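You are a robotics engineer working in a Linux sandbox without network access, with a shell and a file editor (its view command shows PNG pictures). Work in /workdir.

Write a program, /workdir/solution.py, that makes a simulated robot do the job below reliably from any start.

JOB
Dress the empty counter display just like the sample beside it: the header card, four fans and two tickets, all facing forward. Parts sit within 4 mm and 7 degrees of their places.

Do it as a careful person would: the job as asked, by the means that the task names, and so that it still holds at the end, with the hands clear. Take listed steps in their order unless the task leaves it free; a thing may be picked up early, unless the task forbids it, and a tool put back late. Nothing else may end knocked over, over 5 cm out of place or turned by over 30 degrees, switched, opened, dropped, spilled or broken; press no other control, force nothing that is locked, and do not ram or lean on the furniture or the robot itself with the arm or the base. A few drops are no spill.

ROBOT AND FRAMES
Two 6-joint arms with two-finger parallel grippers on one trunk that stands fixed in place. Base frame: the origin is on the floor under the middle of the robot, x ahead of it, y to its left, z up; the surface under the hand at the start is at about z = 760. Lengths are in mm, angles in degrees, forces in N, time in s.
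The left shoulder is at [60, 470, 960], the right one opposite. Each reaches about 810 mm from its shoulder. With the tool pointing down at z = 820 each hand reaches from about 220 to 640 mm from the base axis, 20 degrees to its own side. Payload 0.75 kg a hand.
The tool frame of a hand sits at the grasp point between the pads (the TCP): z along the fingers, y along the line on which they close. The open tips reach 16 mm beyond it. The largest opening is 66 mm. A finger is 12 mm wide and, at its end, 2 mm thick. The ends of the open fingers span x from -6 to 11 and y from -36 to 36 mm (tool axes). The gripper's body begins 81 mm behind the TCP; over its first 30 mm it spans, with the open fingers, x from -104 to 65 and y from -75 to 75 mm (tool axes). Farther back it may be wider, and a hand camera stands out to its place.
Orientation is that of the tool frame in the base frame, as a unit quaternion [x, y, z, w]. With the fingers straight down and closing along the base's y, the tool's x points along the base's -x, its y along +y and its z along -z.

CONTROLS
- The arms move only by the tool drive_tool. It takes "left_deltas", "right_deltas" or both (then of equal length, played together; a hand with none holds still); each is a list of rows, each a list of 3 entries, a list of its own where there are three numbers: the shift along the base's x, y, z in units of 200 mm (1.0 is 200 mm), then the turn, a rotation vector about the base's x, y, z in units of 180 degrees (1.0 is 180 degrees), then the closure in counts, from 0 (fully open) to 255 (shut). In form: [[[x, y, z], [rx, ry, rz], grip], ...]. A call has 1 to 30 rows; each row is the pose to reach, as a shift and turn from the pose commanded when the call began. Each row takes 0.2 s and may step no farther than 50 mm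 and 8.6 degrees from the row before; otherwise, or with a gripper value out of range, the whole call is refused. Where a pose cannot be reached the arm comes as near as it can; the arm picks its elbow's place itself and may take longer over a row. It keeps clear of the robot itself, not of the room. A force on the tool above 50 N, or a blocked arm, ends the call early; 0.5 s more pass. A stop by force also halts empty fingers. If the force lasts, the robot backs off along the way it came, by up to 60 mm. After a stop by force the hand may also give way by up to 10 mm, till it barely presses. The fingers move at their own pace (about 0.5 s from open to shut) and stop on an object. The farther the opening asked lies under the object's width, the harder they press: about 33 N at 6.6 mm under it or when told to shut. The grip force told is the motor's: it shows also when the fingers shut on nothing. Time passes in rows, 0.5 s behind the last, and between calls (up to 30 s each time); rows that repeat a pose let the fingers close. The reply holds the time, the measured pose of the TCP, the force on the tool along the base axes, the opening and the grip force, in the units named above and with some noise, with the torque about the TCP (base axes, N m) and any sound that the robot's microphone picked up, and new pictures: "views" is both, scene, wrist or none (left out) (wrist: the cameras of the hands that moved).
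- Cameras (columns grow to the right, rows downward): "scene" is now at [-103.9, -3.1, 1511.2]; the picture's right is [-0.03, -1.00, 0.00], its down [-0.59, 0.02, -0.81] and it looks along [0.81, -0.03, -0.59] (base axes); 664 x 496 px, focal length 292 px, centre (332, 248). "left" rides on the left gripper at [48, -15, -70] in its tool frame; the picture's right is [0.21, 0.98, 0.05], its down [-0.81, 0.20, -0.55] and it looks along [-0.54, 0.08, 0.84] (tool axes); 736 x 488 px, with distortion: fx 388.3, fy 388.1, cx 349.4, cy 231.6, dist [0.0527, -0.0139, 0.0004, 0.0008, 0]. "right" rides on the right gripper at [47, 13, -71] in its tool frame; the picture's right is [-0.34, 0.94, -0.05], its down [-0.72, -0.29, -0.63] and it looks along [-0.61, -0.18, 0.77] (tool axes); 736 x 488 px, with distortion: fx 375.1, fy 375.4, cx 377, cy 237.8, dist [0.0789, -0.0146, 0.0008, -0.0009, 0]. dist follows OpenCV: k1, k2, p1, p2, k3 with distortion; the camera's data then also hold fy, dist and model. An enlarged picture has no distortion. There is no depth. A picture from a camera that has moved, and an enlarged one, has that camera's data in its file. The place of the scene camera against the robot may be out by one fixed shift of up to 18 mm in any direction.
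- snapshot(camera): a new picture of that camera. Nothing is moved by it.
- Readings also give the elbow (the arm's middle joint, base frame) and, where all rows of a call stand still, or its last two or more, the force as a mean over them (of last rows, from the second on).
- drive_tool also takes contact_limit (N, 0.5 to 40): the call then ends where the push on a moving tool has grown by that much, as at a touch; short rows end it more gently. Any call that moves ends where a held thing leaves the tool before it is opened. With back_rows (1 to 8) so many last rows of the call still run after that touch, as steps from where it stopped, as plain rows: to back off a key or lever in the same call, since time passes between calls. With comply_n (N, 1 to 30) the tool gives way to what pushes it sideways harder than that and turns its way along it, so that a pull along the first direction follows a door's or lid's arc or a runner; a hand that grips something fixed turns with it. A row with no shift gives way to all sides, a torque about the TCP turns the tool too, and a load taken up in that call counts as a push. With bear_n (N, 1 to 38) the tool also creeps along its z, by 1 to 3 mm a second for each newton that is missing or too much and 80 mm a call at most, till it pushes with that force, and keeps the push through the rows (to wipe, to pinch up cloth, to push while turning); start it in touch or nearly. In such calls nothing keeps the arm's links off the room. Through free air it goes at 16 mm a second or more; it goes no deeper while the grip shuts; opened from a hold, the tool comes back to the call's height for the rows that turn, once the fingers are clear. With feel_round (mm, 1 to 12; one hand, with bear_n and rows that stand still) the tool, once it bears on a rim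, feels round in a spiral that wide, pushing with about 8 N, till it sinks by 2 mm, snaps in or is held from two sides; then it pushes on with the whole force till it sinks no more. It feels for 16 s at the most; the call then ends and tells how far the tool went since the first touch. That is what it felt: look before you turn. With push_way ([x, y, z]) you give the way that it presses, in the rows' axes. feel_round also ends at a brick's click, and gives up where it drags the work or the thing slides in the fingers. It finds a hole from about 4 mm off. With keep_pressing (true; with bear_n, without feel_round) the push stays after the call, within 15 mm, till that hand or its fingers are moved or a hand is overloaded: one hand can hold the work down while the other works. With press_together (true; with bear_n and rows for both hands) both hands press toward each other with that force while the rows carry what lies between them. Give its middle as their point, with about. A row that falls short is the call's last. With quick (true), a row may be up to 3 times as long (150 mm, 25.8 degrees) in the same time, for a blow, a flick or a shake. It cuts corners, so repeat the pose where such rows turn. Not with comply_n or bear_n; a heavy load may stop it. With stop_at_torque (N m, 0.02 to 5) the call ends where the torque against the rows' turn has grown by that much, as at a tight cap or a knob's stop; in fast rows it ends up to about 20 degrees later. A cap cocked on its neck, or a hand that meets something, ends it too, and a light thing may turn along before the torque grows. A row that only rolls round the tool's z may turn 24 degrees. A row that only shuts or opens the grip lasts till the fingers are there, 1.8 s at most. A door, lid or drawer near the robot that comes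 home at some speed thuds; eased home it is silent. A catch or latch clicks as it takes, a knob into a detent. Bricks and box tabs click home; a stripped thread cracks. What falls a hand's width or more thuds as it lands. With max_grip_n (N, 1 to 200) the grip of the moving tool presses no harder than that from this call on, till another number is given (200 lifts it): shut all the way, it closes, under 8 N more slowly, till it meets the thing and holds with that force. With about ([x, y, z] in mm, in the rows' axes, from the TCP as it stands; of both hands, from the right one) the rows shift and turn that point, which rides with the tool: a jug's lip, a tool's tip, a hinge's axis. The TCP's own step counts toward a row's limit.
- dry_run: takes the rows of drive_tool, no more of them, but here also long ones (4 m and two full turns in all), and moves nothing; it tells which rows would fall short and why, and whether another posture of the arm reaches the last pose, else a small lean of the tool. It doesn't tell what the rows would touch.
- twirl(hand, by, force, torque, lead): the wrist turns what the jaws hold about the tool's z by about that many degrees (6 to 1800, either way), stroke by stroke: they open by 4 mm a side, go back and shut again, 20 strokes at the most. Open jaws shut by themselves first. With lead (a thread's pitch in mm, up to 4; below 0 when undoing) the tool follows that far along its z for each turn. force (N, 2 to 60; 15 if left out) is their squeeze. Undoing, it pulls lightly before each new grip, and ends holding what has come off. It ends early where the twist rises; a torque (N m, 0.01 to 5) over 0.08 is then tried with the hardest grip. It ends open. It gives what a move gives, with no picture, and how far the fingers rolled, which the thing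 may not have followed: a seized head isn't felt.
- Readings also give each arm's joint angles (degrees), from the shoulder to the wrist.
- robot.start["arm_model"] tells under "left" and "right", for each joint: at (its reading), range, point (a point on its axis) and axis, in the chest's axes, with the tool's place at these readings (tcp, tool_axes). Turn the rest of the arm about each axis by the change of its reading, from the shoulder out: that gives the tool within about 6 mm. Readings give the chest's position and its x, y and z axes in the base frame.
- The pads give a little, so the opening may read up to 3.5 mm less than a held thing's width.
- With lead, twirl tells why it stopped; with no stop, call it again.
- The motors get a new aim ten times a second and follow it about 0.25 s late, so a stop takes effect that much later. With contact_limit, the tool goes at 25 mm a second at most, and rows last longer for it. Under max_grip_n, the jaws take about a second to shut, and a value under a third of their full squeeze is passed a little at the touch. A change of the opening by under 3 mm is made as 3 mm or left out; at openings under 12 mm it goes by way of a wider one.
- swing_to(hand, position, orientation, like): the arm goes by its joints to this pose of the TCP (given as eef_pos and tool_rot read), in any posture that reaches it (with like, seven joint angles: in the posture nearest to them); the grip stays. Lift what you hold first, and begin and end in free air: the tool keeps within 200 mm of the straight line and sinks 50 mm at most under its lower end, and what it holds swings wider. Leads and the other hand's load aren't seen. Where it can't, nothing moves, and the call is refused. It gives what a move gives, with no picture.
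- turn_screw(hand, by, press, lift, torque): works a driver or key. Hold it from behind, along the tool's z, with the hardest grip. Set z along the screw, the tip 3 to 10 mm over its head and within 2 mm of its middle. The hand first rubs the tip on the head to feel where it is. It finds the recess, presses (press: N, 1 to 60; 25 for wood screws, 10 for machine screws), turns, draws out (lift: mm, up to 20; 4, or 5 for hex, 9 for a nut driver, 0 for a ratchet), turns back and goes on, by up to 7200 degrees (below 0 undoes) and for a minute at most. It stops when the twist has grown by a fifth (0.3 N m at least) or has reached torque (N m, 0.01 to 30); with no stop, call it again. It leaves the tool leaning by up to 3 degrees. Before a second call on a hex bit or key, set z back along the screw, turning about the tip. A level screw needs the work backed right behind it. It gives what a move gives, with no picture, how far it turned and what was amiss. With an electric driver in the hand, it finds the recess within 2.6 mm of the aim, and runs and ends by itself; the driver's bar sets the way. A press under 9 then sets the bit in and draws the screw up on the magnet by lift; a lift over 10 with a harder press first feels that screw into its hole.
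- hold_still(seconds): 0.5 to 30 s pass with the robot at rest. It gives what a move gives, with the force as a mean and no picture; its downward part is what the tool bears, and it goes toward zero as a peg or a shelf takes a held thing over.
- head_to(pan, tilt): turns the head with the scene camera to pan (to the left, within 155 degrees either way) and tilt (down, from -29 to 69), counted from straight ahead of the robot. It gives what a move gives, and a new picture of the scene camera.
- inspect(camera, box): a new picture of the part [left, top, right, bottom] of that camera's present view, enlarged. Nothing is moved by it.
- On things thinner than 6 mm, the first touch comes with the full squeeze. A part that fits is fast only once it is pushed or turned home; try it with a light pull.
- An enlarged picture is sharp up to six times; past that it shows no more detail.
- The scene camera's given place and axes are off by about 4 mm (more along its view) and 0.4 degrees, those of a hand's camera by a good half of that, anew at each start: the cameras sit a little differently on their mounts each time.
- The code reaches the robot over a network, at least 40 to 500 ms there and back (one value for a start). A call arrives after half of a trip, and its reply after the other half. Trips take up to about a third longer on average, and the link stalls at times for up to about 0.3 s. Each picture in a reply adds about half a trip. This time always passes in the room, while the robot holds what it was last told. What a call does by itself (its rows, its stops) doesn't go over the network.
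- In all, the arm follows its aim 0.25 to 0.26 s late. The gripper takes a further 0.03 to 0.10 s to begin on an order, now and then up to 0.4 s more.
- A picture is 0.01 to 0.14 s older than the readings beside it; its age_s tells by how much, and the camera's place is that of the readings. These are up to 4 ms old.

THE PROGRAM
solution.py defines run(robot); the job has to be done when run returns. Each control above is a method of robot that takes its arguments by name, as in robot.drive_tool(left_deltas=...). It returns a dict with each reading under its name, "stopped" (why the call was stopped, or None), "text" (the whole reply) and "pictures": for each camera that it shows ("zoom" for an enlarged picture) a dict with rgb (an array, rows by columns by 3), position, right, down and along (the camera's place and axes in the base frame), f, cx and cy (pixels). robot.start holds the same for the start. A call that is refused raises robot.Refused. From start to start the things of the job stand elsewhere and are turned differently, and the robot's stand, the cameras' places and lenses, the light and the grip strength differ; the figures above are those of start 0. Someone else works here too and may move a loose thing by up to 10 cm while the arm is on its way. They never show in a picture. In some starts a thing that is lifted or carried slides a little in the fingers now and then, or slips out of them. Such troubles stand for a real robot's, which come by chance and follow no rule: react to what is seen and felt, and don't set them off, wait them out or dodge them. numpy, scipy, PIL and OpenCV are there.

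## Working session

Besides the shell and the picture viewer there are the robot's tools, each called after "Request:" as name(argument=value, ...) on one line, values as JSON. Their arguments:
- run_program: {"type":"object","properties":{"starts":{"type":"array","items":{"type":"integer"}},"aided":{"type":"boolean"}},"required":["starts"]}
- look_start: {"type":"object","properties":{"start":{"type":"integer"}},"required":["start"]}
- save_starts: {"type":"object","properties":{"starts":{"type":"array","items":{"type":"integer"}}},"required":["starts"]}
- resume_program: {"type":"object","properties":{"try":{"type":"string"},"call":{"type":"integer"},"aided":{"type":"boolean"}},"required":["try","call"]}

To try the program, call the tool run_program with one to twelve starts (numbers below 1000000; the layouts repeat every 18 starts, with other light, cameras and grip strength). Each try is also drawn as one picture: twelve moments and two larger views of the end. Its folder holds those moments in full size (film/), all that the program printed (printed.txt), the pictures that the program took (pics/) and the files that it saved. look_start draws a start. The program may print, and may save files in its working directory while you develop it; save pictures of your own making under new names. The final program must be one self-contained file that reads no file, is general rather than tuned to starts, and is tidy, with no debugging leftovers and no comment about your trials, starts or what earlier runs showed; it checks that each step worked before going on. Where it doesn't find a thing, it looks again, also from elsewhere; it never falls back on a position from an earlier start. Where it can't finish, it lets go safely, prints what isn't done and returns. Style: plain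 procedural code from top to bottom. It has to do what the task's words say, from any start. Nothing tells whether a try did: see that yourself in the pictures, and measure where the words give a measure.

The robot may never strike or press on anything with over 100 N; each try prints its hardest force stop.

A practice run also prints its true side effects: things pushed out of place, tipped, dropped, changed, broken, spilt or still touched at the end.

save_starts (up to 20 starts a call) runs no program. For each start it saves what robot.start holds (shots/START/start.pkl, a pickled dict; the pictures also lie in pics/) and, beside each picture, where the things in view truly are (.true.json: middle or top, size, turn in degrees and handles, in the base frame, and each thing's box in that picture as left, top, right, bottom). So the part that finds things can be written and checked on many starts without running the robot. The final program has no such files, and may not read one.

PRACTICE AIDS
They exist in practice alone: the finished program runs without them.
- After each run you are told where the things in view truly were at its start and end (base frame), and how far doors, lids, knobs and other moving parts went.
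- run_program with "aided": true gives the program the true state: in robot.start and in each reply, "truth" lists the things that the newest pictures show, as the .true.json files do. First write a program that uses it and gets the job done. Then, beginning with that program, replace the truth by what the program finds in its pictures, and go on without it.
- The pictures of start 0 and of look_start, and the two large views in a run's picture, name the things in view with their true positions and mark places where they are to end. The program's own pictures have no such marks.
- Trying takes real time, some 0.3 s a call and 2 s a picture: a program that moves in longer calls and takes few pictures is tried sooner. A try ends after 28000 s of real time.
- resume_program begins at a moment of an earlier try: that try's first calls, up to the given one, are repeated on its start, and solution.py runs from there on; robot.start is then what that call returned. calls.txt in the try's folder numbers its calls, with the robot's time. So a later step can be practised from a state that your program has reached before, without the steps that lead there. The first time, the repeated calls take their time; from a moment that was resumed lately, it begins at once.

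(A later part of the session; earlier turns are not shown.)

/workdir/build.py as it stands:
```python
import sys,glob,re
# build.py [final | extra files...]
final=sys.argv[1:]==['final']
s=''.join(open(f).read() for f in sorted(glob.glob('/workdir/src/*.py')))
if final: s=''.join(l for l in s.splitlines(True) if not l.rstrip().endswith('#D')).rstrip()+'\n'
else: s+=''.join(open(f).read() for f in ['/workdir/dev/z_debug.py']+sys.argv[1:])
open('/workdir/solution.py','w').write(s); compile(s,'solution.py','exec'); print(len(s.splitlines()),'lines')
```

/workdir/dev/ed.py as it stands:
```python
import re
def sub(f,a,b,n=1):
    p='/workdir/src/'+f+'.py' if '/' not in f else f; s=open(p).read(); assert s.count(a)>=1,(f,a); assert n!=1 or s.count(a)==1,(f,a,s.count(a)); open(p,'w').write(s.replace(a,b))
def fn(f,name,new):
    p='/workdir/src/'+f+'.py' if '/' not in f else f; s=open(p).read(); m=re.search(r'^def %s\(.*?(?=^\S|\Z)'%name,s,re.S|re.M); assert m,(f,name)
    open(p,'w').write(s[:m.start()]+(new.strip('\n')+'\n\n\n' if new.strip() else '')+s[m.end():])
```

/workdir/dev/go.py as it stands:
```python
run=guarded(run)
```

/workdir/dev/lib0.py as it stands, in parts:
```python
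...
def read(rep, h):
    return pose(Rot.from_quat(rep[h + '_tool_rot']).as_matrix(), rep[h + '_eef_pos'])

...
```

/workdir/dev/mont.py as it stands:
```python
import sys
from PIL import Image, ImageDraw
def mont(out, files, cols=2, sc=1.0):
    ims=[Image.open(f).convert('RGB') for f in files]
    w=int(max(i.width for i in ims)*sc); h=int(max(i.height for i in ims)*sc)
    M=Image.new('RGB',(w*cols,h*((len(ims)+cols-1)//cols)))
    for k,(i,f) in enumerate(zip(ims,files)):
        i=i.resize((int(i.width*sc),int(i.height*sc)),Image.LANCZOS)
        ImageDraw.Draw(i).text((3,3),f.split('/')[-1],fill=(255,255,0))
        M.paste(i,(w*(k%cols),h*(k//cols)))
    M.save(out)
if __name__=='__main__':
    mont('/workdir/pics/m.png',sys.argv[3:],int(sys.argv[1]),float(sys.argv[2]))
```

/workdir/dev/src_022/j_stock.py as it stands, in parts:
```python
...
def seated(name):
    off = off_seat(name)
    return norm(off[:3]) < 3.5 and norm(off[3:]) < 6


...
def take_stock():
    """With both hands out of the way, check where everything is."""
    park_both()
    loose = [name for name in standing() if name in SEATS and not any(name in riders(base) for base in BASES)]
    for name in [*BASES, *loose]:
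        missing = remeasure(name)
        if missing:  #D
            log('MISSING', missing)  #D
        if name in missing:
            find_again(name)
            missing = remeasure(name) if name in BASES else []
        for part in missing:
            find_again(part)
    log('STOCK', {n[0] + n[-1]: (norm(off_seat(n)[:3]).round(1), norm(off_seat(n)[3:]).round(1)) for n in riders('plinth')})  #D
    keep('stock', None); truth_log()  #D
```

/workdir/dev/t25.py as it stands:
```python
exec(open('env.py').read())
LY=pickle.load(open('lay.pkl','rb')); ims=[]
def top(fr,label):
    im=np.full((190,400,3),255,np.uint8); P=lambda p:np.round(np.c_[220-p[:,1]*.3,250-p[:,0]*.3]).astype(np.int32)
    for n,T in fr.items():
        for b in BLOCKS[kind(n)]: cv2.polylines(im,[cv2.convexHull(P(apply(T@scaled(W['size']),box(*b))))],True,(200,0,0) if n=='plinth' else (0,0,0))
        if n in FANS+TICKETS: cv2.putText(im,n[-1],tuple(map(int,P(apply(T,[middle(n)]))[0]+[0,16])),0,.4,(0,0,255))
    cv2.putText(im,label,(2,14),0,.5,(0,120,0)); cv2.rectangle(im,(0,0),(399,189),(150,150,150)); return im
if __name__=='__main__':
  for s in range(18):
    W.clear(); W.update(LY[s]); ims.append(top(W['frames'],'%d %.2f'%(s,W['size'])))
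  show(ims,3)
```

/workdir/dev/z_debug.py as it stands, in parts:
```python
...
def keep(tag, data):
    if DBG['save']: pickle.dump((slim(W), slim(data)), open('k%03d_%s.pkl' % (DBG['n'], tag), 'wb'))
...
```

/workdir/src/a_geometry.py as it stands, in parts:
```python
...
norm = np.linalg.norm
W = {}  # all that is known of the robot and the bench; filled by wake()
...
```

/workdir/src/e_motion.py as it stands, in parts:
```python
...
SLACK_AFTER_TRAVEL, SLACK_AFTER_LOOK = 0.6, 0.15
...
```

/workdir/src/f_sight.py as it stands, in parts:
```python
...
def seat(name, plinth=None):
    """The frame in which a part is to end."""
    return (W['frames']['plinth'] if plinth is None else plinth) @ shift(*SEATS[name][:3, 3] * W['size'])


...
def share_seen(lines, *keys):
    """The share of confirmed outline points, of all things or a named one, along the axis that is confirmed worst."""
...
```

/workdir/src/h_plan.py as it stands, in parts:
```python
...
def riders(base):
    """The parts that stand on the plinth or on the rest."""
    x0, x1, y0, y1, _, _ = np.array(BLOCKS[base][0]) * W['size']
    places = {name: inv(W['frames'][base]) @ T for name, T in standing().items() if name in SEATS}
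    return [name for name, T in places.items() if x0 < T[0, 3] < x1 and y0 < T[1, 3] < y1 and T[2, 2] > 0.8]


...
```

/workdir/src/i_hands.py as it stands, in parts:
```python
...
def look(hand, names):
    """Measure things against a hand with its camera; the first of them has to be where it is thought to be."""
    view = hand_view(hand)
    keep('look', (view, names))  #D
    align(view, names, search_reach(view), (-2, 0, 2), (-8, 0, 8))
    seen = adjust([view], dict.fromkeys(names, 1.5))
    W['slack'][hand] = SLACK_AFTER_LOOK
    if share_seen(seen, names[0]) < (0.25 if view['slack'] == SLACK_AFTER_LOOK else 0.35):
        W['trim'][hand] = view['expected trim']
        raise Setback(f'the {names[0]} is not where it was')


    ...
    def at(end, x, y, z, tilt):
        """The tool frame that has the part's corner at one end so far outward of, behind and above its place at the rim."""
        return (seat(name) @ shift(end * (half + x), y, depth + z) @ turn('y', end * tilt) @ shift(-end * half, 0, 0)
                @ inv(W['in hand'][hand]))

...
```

View /workdir/pics/m.png

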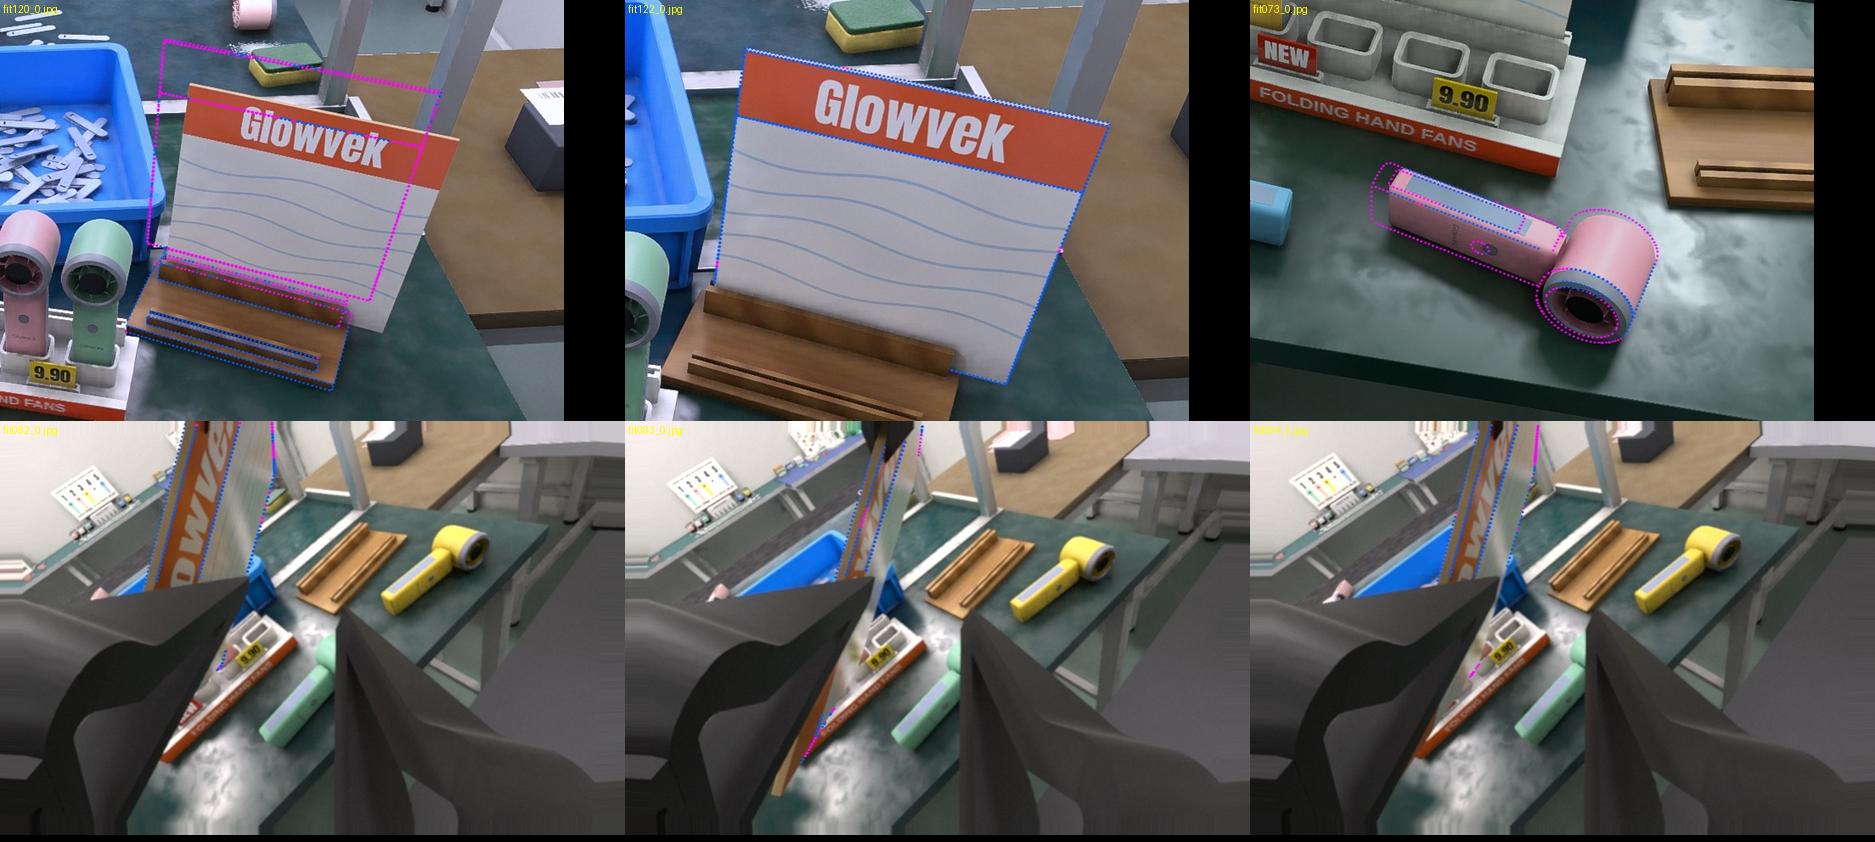

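```bash
cd /workdir && python3 - <<'E'
exec(open('/workdir/dev/ed.py').read())
sub('i_hands',"""    if share_seen(seen, names[0]) < (0.25 if view['slack'] == SLACK_AFTER_LOOK else 0.35):
""","""    share = share_seen(seen, names[0])
    if not share or max(share, seen[0, names[0]]['confirmed'].mean() / 2) < (0.25 if view['slack'] == SLACK_AFTER_LOOK else 0.35):
""")
sub('j_stock',"""    keep('stock', None)""","""    W['frames'].update({name: seat(name) for name in riders('plinth') if seated(name)})
    keep('stock', None)""")
E
python3 build.py dev/go.py; cd dev; cat t27.py | head -30
```

```text
1960 lines
import re
exec(open('t25.py').read().split("if __name__")[0])
for s in map(int,sys.argv[1:]):
    W.clear(); W.update(LY[s]); W['home']=dict(W['frames']); W['held']=dict.fromkeys(HANDS); W['reading']={'clock':0}; t=time.time()
    log=lambda *a:None
    o=''
    for base in BASES:
        names=[n for n in SEATS if base=='plinth' or n in riders(base)]
        r=better_place(base,list(SEATS)); o+=str(access_costs(base,names,W['frames']).round(1))
        if r: o+=' %s %s %s'%(r[1],(r[3]-W['home'][base])[:2,3].round(),untwist(inv(W['home'][base])@r[3])[5].round()); W['frames']=with_base_at(base,r[3]); o+=str(access_costs(base,names,W['frames']).round(1))
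    t=time.time()-t; c,order=best_order(list(SEATS),W['frames']); fr=dict(W['frames']); o+='\n    '
    for n in order: b=best_pick(n,fr); o+=' %s:%.1f/%g'%(n[0]+n[-1],b[0],b[3]); fr[n]=seat(n)
    print(s,re.sub(' +',' ',o),round(t),flush=True)
```

Request:
run_program(starts=[124,125,127,132,133,135,137])

```text
start 124: the program ran to its end; ended at 999 s after 512 calls; force stops 0; side effects: none; picture: runs/025_start124/film.png
truly, at the start (base frame, mm): display plinth middle [510.0, 15.0, 773.0], turned -72.0 degrees; header card middle [553.0, -274.0, 876.0], turned -80.0 degrees; display fan middle [273.0, 272.0, 777.0], turned 97.0 degrees; display fan middle [385.0, -189.0, 777.0], turned 97.0 degrees; display fan middle [391.0, -385.0, 777.0], turned -91.0 degrees; display fan middle [320.0, 88.0, 777.0], turned -62.0 degrees; shelf ticket middle [487.0, -334.0, 783.0], turned -80.0 degrees; shelf ticket middle [470.0, -240.0, 783.0], turned -80.0 degrees; card rest middle [514.0, -281.0, 770.0], turned -80.0 degrees; trim strip middle [654.0, 185.0, 772.0], turned 130.0 degrees; trim strip middle [661.0, 210.0, 770.0], turned 126.0 degrees; trim strip middle [710.0, -124.0, 769.0], turned -130.0 degrees; trim strip middle [704.0, 109.0, 771.0], turned 92.0 degrees; trim strip middle [706.0, 26.0, 765.0], turned 129.0 degrees; trim strip middle [659.0, 228.0, 769.0], turned 63.0 degrees; trim strip middle [701.0, 132.0, 769.0], turned 158.0 degrees
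truly, at the end (base frame, mm): display plinth middle [511.0, 15.0, 773.0], turned -72.0 degrees; header card middle [551.0, 28.0, 877.0], turned -72.0 degrees; display fan middle [478.0, 104.0, 848.0], turned -72.0 degrees; display fan middle [497.0, 44.0, 848.0], turned -72.0 degrees; display fan middle [517.0, -16.0, 848.0], turned -72.0 degrees; display fan middle [537.0, -75.0, 848.0], turned -72.0 degrees; shelf ticket middle [457.0, 63.0, 785.0], turned -73.0 degrees; shelf ticket middle [496.0, -56.0, 785.0], turned -72.0 degrees; carton flap middle [361.0, 625.0, 973.0], turned to 125.0 degrees (shut 0.0, open 150.0); carton flap middle [341.0, 723.0, 973.0], turned to 125.0 degrees (shut 0.0, open 150.0); carton flap middle [458.0, 476.0, 973.0], turned to 125.0 degrees (shut 0.0, open 150.0); fan carton middle [406.0, 651.0, 849.0], turned 120.0 degrees; fan carton middle [383.0, 754.0, 849.0], turned 126.0 degrees; fan carton middle [478.0, 524.0, 849.0], turned 157.0 degrees
truly, parts that move: carton flap turns from 0 (shut) to 150 (open) degrees: 125 at the start, 125 to 125 on the way, 125 at the end; carton flap turns from 0 (shut) to 150 (open) degrees: 125 at the start, 125 to 125 on the way, 125 at the end; carton flap turns from 0 (shut) to 150 (open) degrees: 125 at the start, 125 to 125 on the way, 125 at the end; carton flap turns from 0 (shut) to 150 (open) degrees: 125 at the start, 125 to 125 on the way, 125 at the end
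Setback: the fan 3 is not where it was.
The display is dressed.

start 125: the program ran to its end; ended at 926 s after 539 calls; force stops 0; side effects: none; picture: runs/025_start125/film.png
truly, at the start (base frame, mm): display plinth middle [532.0, 227.0, 773.0], turned -89.0 degrees; header card middle [545.0, -142.0, 882.0], turned -94.0 degrees; display fan middle [367.0, 135.0, 778.0], turned -106.0 degrees; display fan middle [398.0, 363.0, 778.0], turned 93.0 degrees; display fan middle [364.0, -126.0, 778.0], turned -84.0 degrees; display fan middle [412.0, 568.0, 778.0], turned 105.0 degrees; shelf ticket middle [462.0, -188.0, 784.0], turned -94.0 degrees; shelf ticket middle [468.0, -87.0, 784.0], turned -94.0 degrees; card rest middle [504.0, -140.0, 770.0], turned -94.0 degrees
truly, at the end (base frame, mm): display plinth middle [532.0, 226.0, 773.0], turned -89.0 degrees; header card middle [577.0, 228.0, 884.0], turned -89.0 degrees; display fan middle [526.0, 326.0, 853.0], turned -89.0 degrees; display fan middle [527.0, 260.0, 853.0], turned -89.0 degrees; display fan middle [528.0, 193.0, 853.0], turned -88.0 degrees; display fan middle [530.0, 126.0, 853.0], turned -88.0 degrees; shelf ticket middle [492.0, 292.0, 786.0], turned -89.0 degrees; shelf ticket middle [495.0, 158.0, 786.0], turned -89.0 degrees
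truly, parts that move: carton flap turns from 0 (shut) to 150 (open) degrees: 125 at the start, 125 to 125 on the way, 125 at the end; carton flap turns from 0 (shut) to 150 (open) degrees: 125 at the start, 125 to 125 on the way, 125 at the end; carton flap turns from 0 (shut) to 150 (open) degrees: 125 at the start, 125 to 125 on the way, 125 at the end; carton flap turns from 0 (shut) to 150 (open) degrees: 125 at the start, 125 to 125 on the way, 125 at the end
The display is dressed.

start 127: the program ran to its end; ended at 843 s after 391 calls; force stops 0; side effects: none; picture: runs/025_start127/film.png
truly, at the start (base frame, mm): display plinth middle [469.0, 183.0, 772.0], turned -67.0 degrees; header card middle [582.0, -82.0, 879.0], turned -86.0 degrees; display fan middle [430.0, -140.0, 777.0], turned -85.0 degrees; display fan middle [331.0, 47.0, 777.0], turned -68.0 degrees; display fan middle [279.0, 482.0, 777.0], turned -66.0 degrees; display fan middle [307.0, 268.0, 777.0], turned -87.0 degrees; shelf ticket middle [507.0, -136.0, 783.0], turned -86.0 degrees; shelf ticket middle [501.0, -37.0, 783.0], turned -86.0 degrees; card rest middle [542.0, -84.0, 769.0], turned -86.0 degrees; trim strip middle [658.0, 236.0, 767.0], turned 125.0 degrees; trim strip middle [662.0, 307.0, 766.0], turned 135.0 degrees; trim strip middle [682.0, 186.0, 769.0], turned 120.0 degrees
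truly, at the end (base frame, mm): display plinth middle [469.0, 183.0, 772.0], turned -67.0 degrees; header card middle [512.0, 200.0, 881.0], turned -67.0 degrees; display fan middle [429.0, 272.0, 850.0], turned -67.0 degrees; display fan middle [454.0, 212.0, 850.0], turned -67.0 degrees; display fan middle [479.0, 152.0, 850.0], turned -67.0 degrees; display fan middle [503.0, 92.0, 850.0], turned -68.0 degrees; shelf ticket middle [410.0, 229.0, 785.0], turned -67.0 degrees; shelf ticket middle [460.0, 108.0, 785.0], turned -68.0 degrees; carton flap middle [320.0, 701.0, 971.0], turned to 125.0 degrees (shut 0.0, open 150.0); fan carton middle [347.0, 745.0, 847.0], turned 147.0 degrees
truly, parts that move: carton flap turns from 0 (shut) to 150 (open) degrees: 125 at the start, 125 to 125 on the way, 125 at the end; carton flap turns from 0 (shut) to 150 (open) degrees: 125 at the start, 125 to 125 on the way, 125 at the end; carton flap turns from 0 (shut) to 150 (open) degrees: 125 at the start, 125 to 125 on the way, 125 at the end; carton flap turns from 0 (shut) to 150 (open) degrees: 125 at the start, 125 to 125 on the way, 125 at the end
The display is dressed.

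start 132: the program ran to its end; ended at 1017 s after 557 calls; force stops 0; side effects: sd yellow on the floor; sd yellow was dropped, not set down; picture: runs/025_start132/film.png
truly, at the start (base frame, mm): display plinth middle [516.0, 167.0, 789.0], turned -77.0 degrees; header card middle [571.0, -183.0, 900.0], turned -77.0 degrees; display fan middle [350.0, 256.0, 794.0], turned 103.0 degrees; display fan middle [367.0, -183.0, 794.0], turned -88.0 degrees; display fan middle [350.0, 26.0, 794.0], turned 87.0 degrees; display fan middle [301.0, 471.0, 794.0], turned -79.0 degrees; shelf ticket middle [504.0, -251.0, 801.0], turned -77.0 degrees; shelf ticket middle [481.0, -151.0, 801.0], turned -77.0 degrees; card rest middle [531.0, -192.0, 786.0], turned -77.0 degrees; trim strip middle [719.0, 201.0, 779.0], turned 124.0 degrees; trim strip middle [725.0, 287.0, 787.0], turned 88.0 degrees; trim strip middle [724.0, 311.0, 784.0], turned 153.0 degrees; trim strip middle [737.0, 245.0, 782.0], turned 93.0 degrees; trim strip middle [711.0, 44.0, 783.0], turned -135.0 degrees
truly, at the end (base frame, mm): display plinth middle [516.0, 167.0, 789.0], turned -77.0 degrees; header card middle [557.0, 177.0, 902.0], turned -77.0 degrees; display fan middle [606.0, 553.0, 35.0], turned -175.0 degrees; display fan middle [505.0, 199.0, 870.0], turned -77.0 degrees; display fan middle [520.0, 134.0, 870.0], turned -77.0 degrees; display fan middle [536.0, 67.0, 870.0], turned -77.0 degrees; shelf ticket middle [463.0, 224.0, 803.0], turned -77.0 degrees; shelf ticket middle [493.0, 93.0, 803.0], turned -76.0 degrees; carton flap middle [436.0, 711.0, 988.0], turned to 125.0 degrees (shut 0.0, open 150.0); carton flap middle [429.0, 830.0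, 988.0], turned to 125.0 degrees (shut 0.0, open 150.0)
truly, parts that move: carton flap turns from 0 (shut) to 150 (open) degrees: 125 at the start, 125 to 125 on the way, 125 at the end; carton flap turns from 0 (shut) to 150 (open) degrees: 125 at the start, 125 to 125 on the way, 125 at the end; carton flap turns from 0 (shut) to 150 (open) degrees: 125 at the start, 125 to 125 on the way, 125 at the end; carton flap turns from 0 (shut) to 150 (open) degrees: 125 at the start, 125 to 125 on the way, 125 at the end
Setback: stopped in row 2 (left hand): the held thing left the tool; the commanded pose is now the measured one.
The fan 1 is not to be seen.
Not done: fan 1.

start 133: the program ran to its end; ended at 911 s after 446 calls; force stops 0; side effects: none; picture: runs/025_start133/film.png
truly, at the start (base frame, mm): display plinth middle [607.0, 150.0, 777.0], turned -99.0 degrees; header card middle [549.0, -160.0, 881.0], turned -98.0 degrees; display fan middle [419.0, 227.0, 781.0], turned -91.0 degrees; display fan middle [516.0, 480.0, 781.0], turned -67.0 degrees; display fan middle [508.0, 288.0, 781.0], turned -99.0 degrees; display fan middle [370.0, -56.0, 781.0], turned -117.0 degrees; shelf ticket middle [467.0, -197.0, 787.0], turned -98.0 degrees; shelf ticket middle [480.0, -102.0, 787.0], turned -98.0 degrees; card rest middle [510.0, -155.0, 774.0], turned -98.0 degrees
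truly, at the end (base frame, mm): display plinth middle [569.0, 150.0, 777.0], turned -83.0 degrees; header card middle [608.0, 155.0, 882.0], turned -83.0 degrees; display fan middle [554.0, 244.0, 853.0], turned -83.0 degrees; display fan middle [562.0, 181.0, 853.0], turned -82.0 degrees; display fan middle [570.0, 117.0, 853.0], turned -83.0 degrees; display fan middle [578.0, 55.0, 853.0], turned -83.0 degrees; shelf ticket middle [525.0, 208.0, 789.0], turned -83.0 degrees; shelf ticket middle [541.0, 82.0, 789.0], turned -83.0 degrees
truly, parts that move: carton flap turns from 0 (shut) to 150 (open) degrees: 125 at the start, 125 to 125 on the way, 125 at the end; carton flap turns from 0 (shut) to 150 (open) degrees: 125 at the start, 125 to 125 on the way, 125 at the end; carton flap turns from 0 (shut) to 150 (open) degrees: 125 at the start, 125 to 125 on the way, 125 at the end; carton flap turns from 0 (shut) to 150 (open) degrees: 125 at the start, 125 to 125 on the way, 125 at the end
The display is dressed.

start 135: the program ran to its end; ended at 1059 s after 595 calls; force stops 0; side effects: none; picture: runs/025_start135/film.png
truly, at the start (base frame, mm): display plinth middle [612.0, -38.0, 790.0], turned -90.0 degrees; header card middle [667.0, -331.0, 905.0], turned -90.0 degrees; display fan middle [468.0, 79.0, 796.0], turned 84.0 degrees; display fan middle [488.0, -147.0, 796.0], turned -86.0 degrees; display fan middle [498.0, 283.0, 796.0], turned -94.0 degrees; display fan middle [501.0, -367.0, 796.0], turned 104.0 degrees; shelf ticket middle [584.0, -384.0, 802.0], turned -90.0 degrees; shelf ticket middle [584.0, -278.0, 802.0], turned -90.0 degrees; card rest middle [624.0, -331.0, 787.0], turned -90.0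 degrees
truly, at the end (base frame, mm): display plinth middle [577.0, -44.0, 790.0], turned -81.0 degrees; header card middle [623.0, -37.0, 907.0], turned -81.0 degrees; display fan middle [557.0, 60.0, 874.0], turned -83.0 degrees; display fan middle [567.0, -11.0, 874.0], turned -82.0 degrees; display fan middle [578.0, -79.0, 874.0], turned -81.0 degrees; display fan middle [589.0, -148.0, 874.0], turned -82.0 degrees; shelf ticket middle [527.0, 19.0, 804.0], turned -82.0 degrees; shelf ticket middle [548.0, -120.0, 804.0], turned -82.0 degrees
truly, parts that move: carton flap turns from 0 (shut) to 150 (open) degrees: 125 at the start, 125 to 125 on the way, 125 at the end; carton flap turns from 0 (shut) to 150 (open) degrees: 125 at the start, 125 to 125 on the way, 125 at the end; carton flap turns from 0 (shut) to 150 (open) degrees: 125 at the start, 125 to 125 on the way, 125 at the end; carton flap turns from 0 (shut) to 150 (open) degrees: 125 at the start, 125 to 125 on the way, 125 at the end
The display is dressed.

start 137: the program ran to its end; ended at 883 s after 523 calls; force stops 0; side effects: none; picture: runs/025_start137/film.png
truly, at the start (base frame, mm): display plinth middle [518.0, -6.0, 772.0], turned -92.0 degrees; header card middle [547.0, -289.0, 874.0], turned -100.0 degrees; display fan middle [380.0, -279.0, 777.0], turned -113.0 degrees; display fan middle [413.0, 137.0, 777.0], turned -113.0 degrees; display fan middle [400.0, 369.0, 777.0], turned -75.0 degrees; display fan middle [360.0, -55.0, 777.0], turned -96.0 degrees; shelf ticket middle [477.0, -322.0, 783.0], turned -102.0 degrees; shelf ticket middle [497.0, -230.0, 783.0], turned -102.0 degrees; card rest middle [522.0, -284.0, 769.0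], turned -102.0 degrees; trim strip middle [740.0, -97.0, 766.0], turned 75.0 degrees; trim strip middle [749.0, -122.0, 766.0], turned 129.0 degrees; trim strip middle [741.0, -80.0, 767.0], turned 111.0 degrees
truly, at the end (base frame, mm): display plinth middle [518.0, -6.0, 772.0], turned -92.0 degrees; header card middle [560.0, -8.0, 876.0], turned -92.0 degrees; display fan middle [518.0, 89.0, 847.0], turned -92.0 degrees; display fan middle [515.0, 25.0, 847.0], turned -92.0 degrees; display fan middle [513.0, -37.0, 847.0], turned -92.0 degrees; display fan middle [510.0, -98.0, 847.0], turned -92.0 degrees; shelf ticket middle [485.0, 58.0, 785.0], turned -92.0 degrees; shelf ticket middle [480.0, -66.0, 785.0], turned -92.0 degrees; carton flap middle [572.0, 567.0, 972.0], turned to 125.0 degrees (shut 0.0, open 150.0); carton flap middle [556.0, 693.0, 972.0], turned to 125.0 degrees (shut 0.0, open 150.0)
truly, parts that move: carton flap turns from 0 (shut) to 150 (open) degrees: 125 at the start, 125 to 125 on the way, 125 at the end; carton flap turns from 0 (shut) to 150 (open) degrees: 125 at the start, 125 to 125 on the way, 125 at the end; carton flap turns from 0 (shut) to 150 (open) degrees: 125 at the start, 125 to 125 on the way, 125 at the end; carton flap turns from 0 (shut) to 150 (open) degrees: 125 at the start, 125 to 125 on the way, 125 at the end
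Setback: the fan 3 is not seen over its seat.
The display is dressed.
```

```bash
cd /workdir && dev/lg 025_start132 'near' | grep -B26 -m1 SETBACK | cut -c1-160; for s in 124 137; do echo == $s; dev/sb 025_start$s 5 0; done
```

```text
 625 #83 meeting 2.1 [442. -23. 941.] 0.0
 625 #83 PASS fan 1 6.0 A82/-9^ B60/50^
 631 #83 track [-3.07 0. -1.53] 67 [0. 0. -0.]
 631 #83 fit l/f1 0.71(502) s/f1 0.73(67) | f1 0.68
 631 #84 hold left fan 1 24.1 [-0.02 0.09 0.1 -0.19 0.05 -0.01]
 643 #84 fit r/f1 0.85(228) | f1 0.83
 643 #85 before [8.94 -5.36 -24.43 0.21 -0.12 0.55]
 645 #85 fit r/f1 0.81(189) | f1 0.79
 645 #86 before [-0.33 -0.57 -1.15 0.09 -0.38 -0.15]
 648 #86 at [-1.04 -0.72 -0.58 0.21 0.15 0.35]
 650 #86 shut 40.7 41.0
 662 #86 track [0. 0. 0.] 120 [-0. -0. 0.]
 662 #86 fit r/f1 0.70(215) s/f1 0.77(298) | f1 0.74
 662 #87 hold right fan 1 40.7 [0.18 0.25 -0.27 0.25 -0.01 -0.13]
 662 #87 meeting 1.9 [404. 68. 1053.] 0.0
 662 #87 PASS fan 1 2.8 B59/50^ B100/-20v
 666 #87 track [6.13 1.53 0. ] 120 [0. 0. -0.]
 666 #87 fit r/f1 0.82(131) s/f1 0.75(387) | f1 0.70
 666 #88 hold right fan 1 40.7 [-0.54 0.17 0.22 0.04 0.09 0.3 ]
 673 #88 fit l/f1 0.70(383) | f1 0.68
 673 #89 before [6.35 -0.89 -9.78 -0.17 -1.09 -0.94]
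 677 #89 fit l/f1 0.68(393) | f1 0.66
 677 #90 before [-0.77 0.2 -0.61 -0.02 -0.13 -0.08]
 682 #90 at [-2.18 0.97 1.5 -0.17 -0.12 -0.01]
 684 #90 shut 43.9 41.0
 686 #90 STOP stopped in row 2 (left hand): the held thing left the tool; the commanded pose is now the measured one []
 686 #90 SETBACK stopped in row 2 (left hand): the held thing left the tool; the commanded pose is now the measured one
== 124
 836 #110 hold right fan 3 22.4 [-0.07 0.51 0.88 -0.37 0.08 0.17]
 836 #110 PASS fan 3 7.1 A80/30v B100/-20v
 842 #110 fit r/f3 0.47(184) s/f3 0.90(62) | f3 0.54
 842 #111 hold right fan 3 22.4 [0.05 -0.11 0.53 0.01 0.11 0.25]
 850 #111 fit l/f3 0.55(223) | f3 0.35
 850 #112 SETBACK the fan 3 is not where it was
== 137
 433 #67 hold right fan 3 37.3 [0.65 0.32 -0.14 0.24 -0.06 0.07]
 445 #67 fit r/f3 0.54(384) l/ph 0.78(1008) l/f3 0.69(145) s/ph 0.94(624) | f3 0.47 ph 0.73
 445 #68 watch [7.31 -20.11 59.04 -0.27 -0.16 -0.77] [-0.31 0.19 0.28 -0.11 -0.28 0.32]
 449 #68 fit r/f3 0.49(406) l/ph 0.75(891) l/f3 0.49(191) s/ph 0.92(615) s/f3 0.00(8) | f3 0.36 ph 0.71
 449 #69 watch [0.45 2.94 33.74 0.53 -0.57 0.1 ] [-0.74 -0.47 0.51 0.16 -0.5 -0.45]
 449 #69 SETBACK the fan 3 is not seen over its seat
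```

```bash
cd /workdir && cat > dev/t43.py <<'E'
import glob,re,sys,collections,numpy as np
D=collections.defaultdict(list)
for pat in sys.argv[1:]:
  for f in sorted(glob.glob('/workdir/runs/'+pat+'/dbg.txt')):
    for l in open(f):
        l=re.sub(' +',' ',l[15:]).strip(); w=l.split()
        if len(w)<2: continue
        if w[1] in('PICK','PASS','DRAG'): cur=w[1:]
        if w[1]=='at': at=np.array(re.findall(r'-?\d+\.\d*',l),float)
        if w[1]=='shut':
            d=float(w[2])-float(w[3]); D[cur[0],cur[1]].append(d)
            if d>0.3 or np.linalg.norm(at[:3])>2.2: print(f[14:26],' '.join(cur)[:44],at[:3],w[2:])
for k,v in D.items(): print(k,len(v),np.percentile(v,[0,10,50,90,100]).round(1))
E
python3 dev/t43.py '02[245]_start*'; R=runs/025_start132; python3 dev/mont.py 3 0.85 $R/fit089_0.jpg runs/025_start124/fit111_0.jpg runs/025_start137/fit068_1.jpg
```

```text
022_start0/d DRAG ('rest', 'right') [ 1.7 -43.48 0.03 -0. [-0.1  -0.38 -0.77] ['13.7', '12.4']
022_start0/d PASS fan 4 12.9 A100/30^ A60/50v [ 0.97 -3.87 -0.66] ['21.6', '22.3']
022_start0/d PASS fan 4 9.6 A59/50v B100/-20v [ 0.74 -0.32  0.75] ['37.2', '36.9']
022_start0/d PICK fan 3 6.5 left A80/-20v -12 [ 0.08 -0.37  1.09] ['23.3', '22.3']
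022_start0/d PICK fan 1 4.4 left A100/0v -12 [0.32 0.09 0.68] ['24.2', '22.3']
022_start0/d PASS fan 2 5.1 A100/0^ B60/-10v [ 2.26 -1.28  1.35] ['36.0', '36.9']
022_start14/ DRAG ('rest', 'right') [ 19.07 -39.8 0.06 -0 [-1.54 -0.11 -0.19] ['14.3', '12.9']
022_start14/ PASS fan 4 3.4 A81/30v B100/-20v [-0.15  0.19 -1.1 ] ['38.9', '38.3']
022_start14/ PASS fan 3 7.2 A83/31v B100/-20v [-0.59 -0.72  0.44] ['39.8', '38.3']
022_start4/d DRAG ('rest', 'right') [ 0.07 0.75 0.01 -0.0 [-0.22  0.35 -1.09] ['14.0', '12.7']
022_start4/d PASS fan 1 4.0 B60/50v A60/-50v [ 2.04  0.63 -1.  ] ['21.6', '22.7']
022_start4/d PICK fan 4 6.2 right A80/-20^ 0 [ 0.28 -1.63  3.86] ['22.0', '22.7']
022_start4/d PASS fan 4 6.0 A79/-20^ B60/50^ [3.48 0.35 0.49] ['37.1', '37.7']
022_start4/d PASS fan 4 2.8 B62/51^ B100/-10^ [-1.62  2.12 -0.64] ['37.1', '37.7']
022_start7/d PASS fan 4 4.5 A61/-10^ B100/-20v [-0.99  0.24  0.39] ['39.5', '38.5']
022_start9/d DRAG ('rest', 'right') [ -0.06 0.84 -0. -0.  [-0.19  0.    2.06] ['15.8', '14.4']
022_start9/d PASS fan 2 3.6 B60/20^ B100/-20v [ 1.54 -0.34  1.42] ['43.0', '42.6']
024_start113 DRAG ('rest', 'right') [ 21.24 -5.61 0.01 -0 [-0.55  0.25 -0.23] ['14.2', '12.8']
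024_start113 PICK fan 2 5.5 left A60/-50v -12 [ 3.32  3.25 -4.9 ] ['25.9', '22.9']
024_start113 PASS card 4.1 99,211/-90^ -98,212/45^ [ 3.9  -1.31 -2.18] ['2.9', '3.8']
024_start113 PICK fan 1 6.9 right A100/-10v -12 [-0.53 -0.22 -0.54] ['23.7', '22.9']
024_start116 DRAG ('rest', 'right') [-43.04 -1.7 0.02 -0. [-0.13  0.24  0.58] ['16.0', '14.4']
024_start116 PASS fan 3 2.8 A77/18v B100/-20v [-1.07 -0.41  0.2 ] ['43.9', '42.8']
024_start116 PICK fan 4 5.2 left A60/20v -12 [-0.3   0.38  0.16] ['28.3', '25.8']
024_start116 PICK fan 2 3.2 left A80/-40v -12 [ 1.05  2.33 -3.35] ['33.1', '25.8']
024_start116 PICK fan 2 3.4 left A80/-40v -12 [ 1.32  2.31 -3.  ] ['31.4', '25.8']
024_start116 PICK fan 2 3.3 left A80/-40v -12 [ 1.83  2.29 -2.57] ['32.8', '25.8']
024_start116 PICK fan 2 3.9 left A80/-40v 0 [ 3.1   2.09 -4.83] ['25.1', '25.8']
024_start116 PICK fan 1 7.1 left A80/-40v 0 [ 4.83  3.31 -2.76] ['25.1', '25.8']
024_start118 PASS fan 1 6.0 A100/1^ A60/20v [ 1.76 -2.85  0.77] ['23.4', '24.4']
024_start118 PICK fan 2 6.9 left A80/30v 0 [-2.47  2.43 -2.46] ['23.6', '24.4']
024_start118 PASS fan 2 6.6 A81/30v B100/-20v [ 1.09 -0.24  0.11] ['41.9', '40.5']
024_start120 PICK fan 1 3.4 right A80/30v 0 [2.48 2.42 2.15] ['22.8', '23.4']
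024_start120 PASS fan 1 2.8 A78/29v B100/-20v [-0.03  0.1   0.21] ['39.4', '38.8']
024_start120 PASS fan 3 3.7 A60/0^ B100/-10v [ 1.62  1.97 -0.18] ['38.4', '38.8']
024_start121 PASS fan 1 2.8 A61/11v B100/-20v [-2.69 -1.47 -2.83] ['41.6', '40.0']
024_start121 PASS fan 2 7.6 A79/20v B100/-20v [-0.07  0.23  0.39] ['40.6', '40.0']
024_start123 PICK fan 2 0.6 left A80/-40v 0 [ 3.62  3.61 -3.9 ] ['24.9', '25.3']
024_start123 PICK fan 2 1.1 left A80/-40v 0 [ 3.27  3.6  -3.67] ['24.9', '25.3']
025_start124 PASS fan 1 7.3 A80/40^ B100/-20v [-0.85  0.08  0.39] ['41.3', '37.8']
025_start124 PASS fan 3 7.3 A80/30v B100/-20v [ 0.43 -0.85 -0.67] ['38.7', '37.8']
025_start132 PASS ticket 1 4.0 13,32/-60v -12,32/30v [3.06 1.04 0.77] ['1.1', '2.1']
025_start132 PASS card 6.0 -94,209/90v 0,213/-30^ [-0.97 -0.46  2.51] ['3.2', '4.1']
025_start132 PASS card 3.5 -1,210/-30^ -50,213/45v [1.97 0.17 3.28] ['3.2', '4.1']
025_start132 PICK fan 1 6.2 left A80/-10^ 0 [ 1.53 -1.67  2.54] ['24.1', '24.7']
025_start132 PASS fan 1 2.8 B59/50^ B100/-20v [-2.18  0.97  1.5 ] ['43.9', '41.0']
025_start132 PICK fan 2 4.2 right A100/-10v 0 [-0.65 -1.28  2.53] ['24.1', '24.7']
025_start132 PICK fan 4 7.5 left A80/30v 0 [ 1.2  -1.89  3.02] ['24.1', '24.7']
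025_start133 PICK fan 3 2.5 left A60/-30v 12 [-1.    0.38 -0.14] ['23.8', '23.2']
025_start135 DRAG ('rest', 'right') [ -0.11 -0.49 -0. -0. [-0.69  0.72 -0.71] ['15.7', '14.3']
025_start135 PICK fan 1 6.3 right A60/40v 12 [ 0.01 -0.56 -0.25] ['26.2', '25.7']
('DRAG', "('plinth',") 10 [-0.8 -0.8 -0.6 -0.4 -0.4]
('PICK', 'ticket') 37 [-1.  -0.7 -0.5 -0.2 -0.2]
('PASS', 'ticket') 23 [-1.  -0.7 -0.5 -0.3 -0.2]
('DRAG', "('rest',") 7 [1.3 1.3 1.4 1.5 1.6]
('PICK', 'fan') 75 [-1.2 -1.  -0.6  0.7  7.3]
('PASS', 'fan') 72 [-1.2 -1.1 -0.4  0.9  3.5]
('PICK', 'card') 20 [-1.2 -1.1 -1.  -0.8 -0.8]
('PASS', 'card') 18 [-1.2 -1.1 -0.9 -0.8 -0.8]
```

View /workdir/pics/m.png

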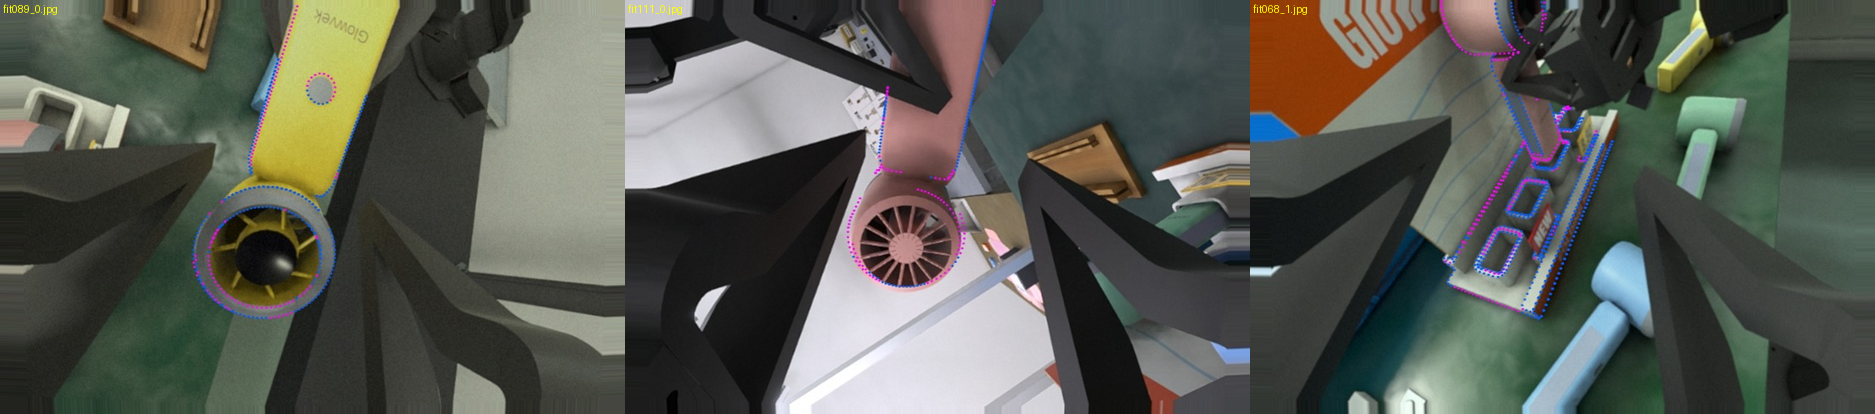

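```bash
cd /workdir && ls && wc -l src/* && cat src/d_room.py
```

```text
build.py
dev
pics
runs
shots
solution.py
src
start0
tab.py
  132 src/a_geometry.py
  130 src/b_shapes.py
  258 src/c_edges.py
   94 src/d_room.py
  225 src/e_motion.py
  161 src/f_sight.py
  190 src/g_survey.py
  235 src/h_plan.py
  301 src/i_hands.py
   88 src/j_stock.py
   98 src/k_run.py
 1912 total
# ---------------------------------------------------------------- free room around the things

PLINTH_BLOCKS = [(-140, 140, -55, 55, 0, 12), (-140, 140, -55, -33, 0, 26), (-125, 125, -22, 14, 0, 40),
                 (-126, 126, 37, 51, 0, 40)]
BLOCKS = {'plinth': PLINTH_BLOCKS,
          'rest': [(-110, 110, -55, 55, 0, 10), (-100, 100, 27, 53, 0, 34), (-90, 90, -45, -31, 0, 22)],
          'card': [(-120, 120, -2, 2, 0, 235)],
          'ticket': [(-22.5, 22.5, -1, 1, 0, 42)],
          'fan': [(-20, 20, -12, 12, 0, 118), (-28, 28, -30, 30, 130, 160), (-19, 19, -30, 30, 118, 172)],
          'sample': PLINTH_BLOCKS + [(-127, 127, -34, 44, 125, 185), (-119, 119, -16, 44, 0, 130),
                                     (-89, 89, -39, -37, 0, 54), (-120, 120, 40, 48, 0, 247),
                                     (-75, 75, 40, 50, 240, 295)]}
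SURROUNDINGS = {'cartons left of the sample': (-700, -165, -115, 100, 0, 265),
                'bin behind the plinth': (0, 610, 104, 520, 0, 115),
                'post at the end of the bench': (865, 945, 130, 400, 0, 900)}
BENCH_EDGE = -255.0
OWN_BODY = [(-300, 195, -700, 700, 0, 840), (-40, 160, 370, 570, 0, 1010), (-40, 160, -570, -370, 0, 1010)]


def gripper_balls(opening):
    """Balls (x, y, z, radius) that fill the gripper, in the tool frame."""
    balls = [(x, y, -97, 17) for x in (-10, 20) for y in np.linspace(-58, 58, 7)]
    balls += [(x, y, z, 17) for x, z in ((-75, -97), (-90, -97), (-75, -120), (-90, -120), (-45, -125)) for y in (-7, 7)]
    balls += [(49, y, -73, 12) for y in (-12, 12)] + [(0, 0, z, 36) for z in (-135, -165, -200)]
    balls += [(x, k * (opening / 2 + 12), -64, 14) for x in (-22, 20) for k in (1, -1)]
    for s in (3, 8, 14, 20, 27, 35, 45, 56, 70):
        half = min(1 + 0.16 * s, 10)
        r = max(half, 2.5)
        balls += [(x, k * (opening / 2 + half), TIP[2] - s, r) for k in (1, -1)
                  for x in np.linspace(r - 4 - 0.145 * s, 9 + 0.28 * s - r, 3)]
    return np.array(balls)


def part_balls(name):
    """Balls that fill a part, in its own frame."""
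    if kind(name) == 'fan':
        balls = [(x, 0, z, 14) for x in (-8, 8) for z in range(12, 118, 16)] + [(0, y, 145, 31) for y in (-10, 10)]
    else:
        x0, x1, _, half, _, top = BLOCKS[kind(name)][0]
        count = 11 if name == 'card' else 5
        balls = [(x, 0, z, half) for x in np.linspace(x0, x1, count) for z in np.linspace(0, top, count)]
    return np.array(balls) * W['size']


def carried(T, balls):
    """Balls moved by one frame or by each of an array of frames."""
    centres = balls[:, :3] @ np.swapaxes(T[..., :3, :3], -1, -2) + T[..., None, :3, 3]
    return np.concatenate([centres, np.broadcast_to(balls[:, 3:], centres.shape[:-1] + (1,))], -1)


def arm_balls(hand, q, tool_balls):
    """Balls that fill forearm and tool at joint angles q, in the base frame."""
    elbow, wrist, T = arm_frames(hand, q)
    centres = elbow[..., None, :] + np.linspace(0, 0.88, 8)[:, None] * (wrist - elbow)[..., None, :]
    forearm = np.concatenate([centres, np.full(centres.shape[:-1] + (1,), 36.0)], -1)
    return np.concatenate([forearm, carried(T, tool_balls)], -2)


def hand_balls(hand):
    """Balls that fill a gripper as it is now and what it holds, in the tool frame."""
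    balls = gripper_balls(W['reading'][hand + '_grip_width'])
    if W['held'][hand]:
        balls = np.concatenate([balls, carried(W['in hand'][hand], part_balls(W['held'][hand]))])
    return balls


def gap_to_blocks(balls, T, blocks):
    """The least gap between balls and the blocks of a thing that stands at T."""
    local = np.moveaxis((balls[..., :3] - T[:3, 3]) @ T[:3, :3], -1, 0).astype(np.float32)
    nearest = np.inf
    for block in np.reshape(blocks, (-1, 3, 2)).tolist():
        beyond = [np.maximum(low - v, v - high) for v, (low, high) in zip(local, block)]
        inside = np.minimum(np.maximum.reduce(beyond), 0)
        nearest = np.minimum(nearest, np.sqrt(sum(np.maximum(d, 0) ** 2 for d in beyond)) + inside)
    return (nearest - balls[..., 3]).min(-1)


def gap_to_thing(balls, name, T):
    return gap_to_blocks(balls, T, np.array(BLOCKS[kind(name)]) * W['size'])


def gap_to_room(balls, frames):
    """The least gap between balls and the bench, its surroundings and the things at the given frames."""
    gaps = [(balls[..., 2] - balls[..., 3]).min(-1) - W['level'], gap_to_blocks(balls, np.eye(4), OWN_BODY),
            gap_to_blocks(balls, frames['sample'], list(SURROUNDINGS.values()))]
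    return np.min(gaps + [gap_to_thing(balls, name, T) for name, T in frames.items()], axis=0)


def gap_between(a, b):
    """The least gap between balls a (one set or many) and balls b."""
    squares = (a[..., :3] ** 2).sum(-1)[..., None] + (b[:, :3] ** 2).sum(-1) - 2 * a[..., :3] @ b[:, :3].T
    return (np.sqrt(np.maximum(squares, 0)) - a[..., 3:] - b[:, 3]).min((-1, -2))
```

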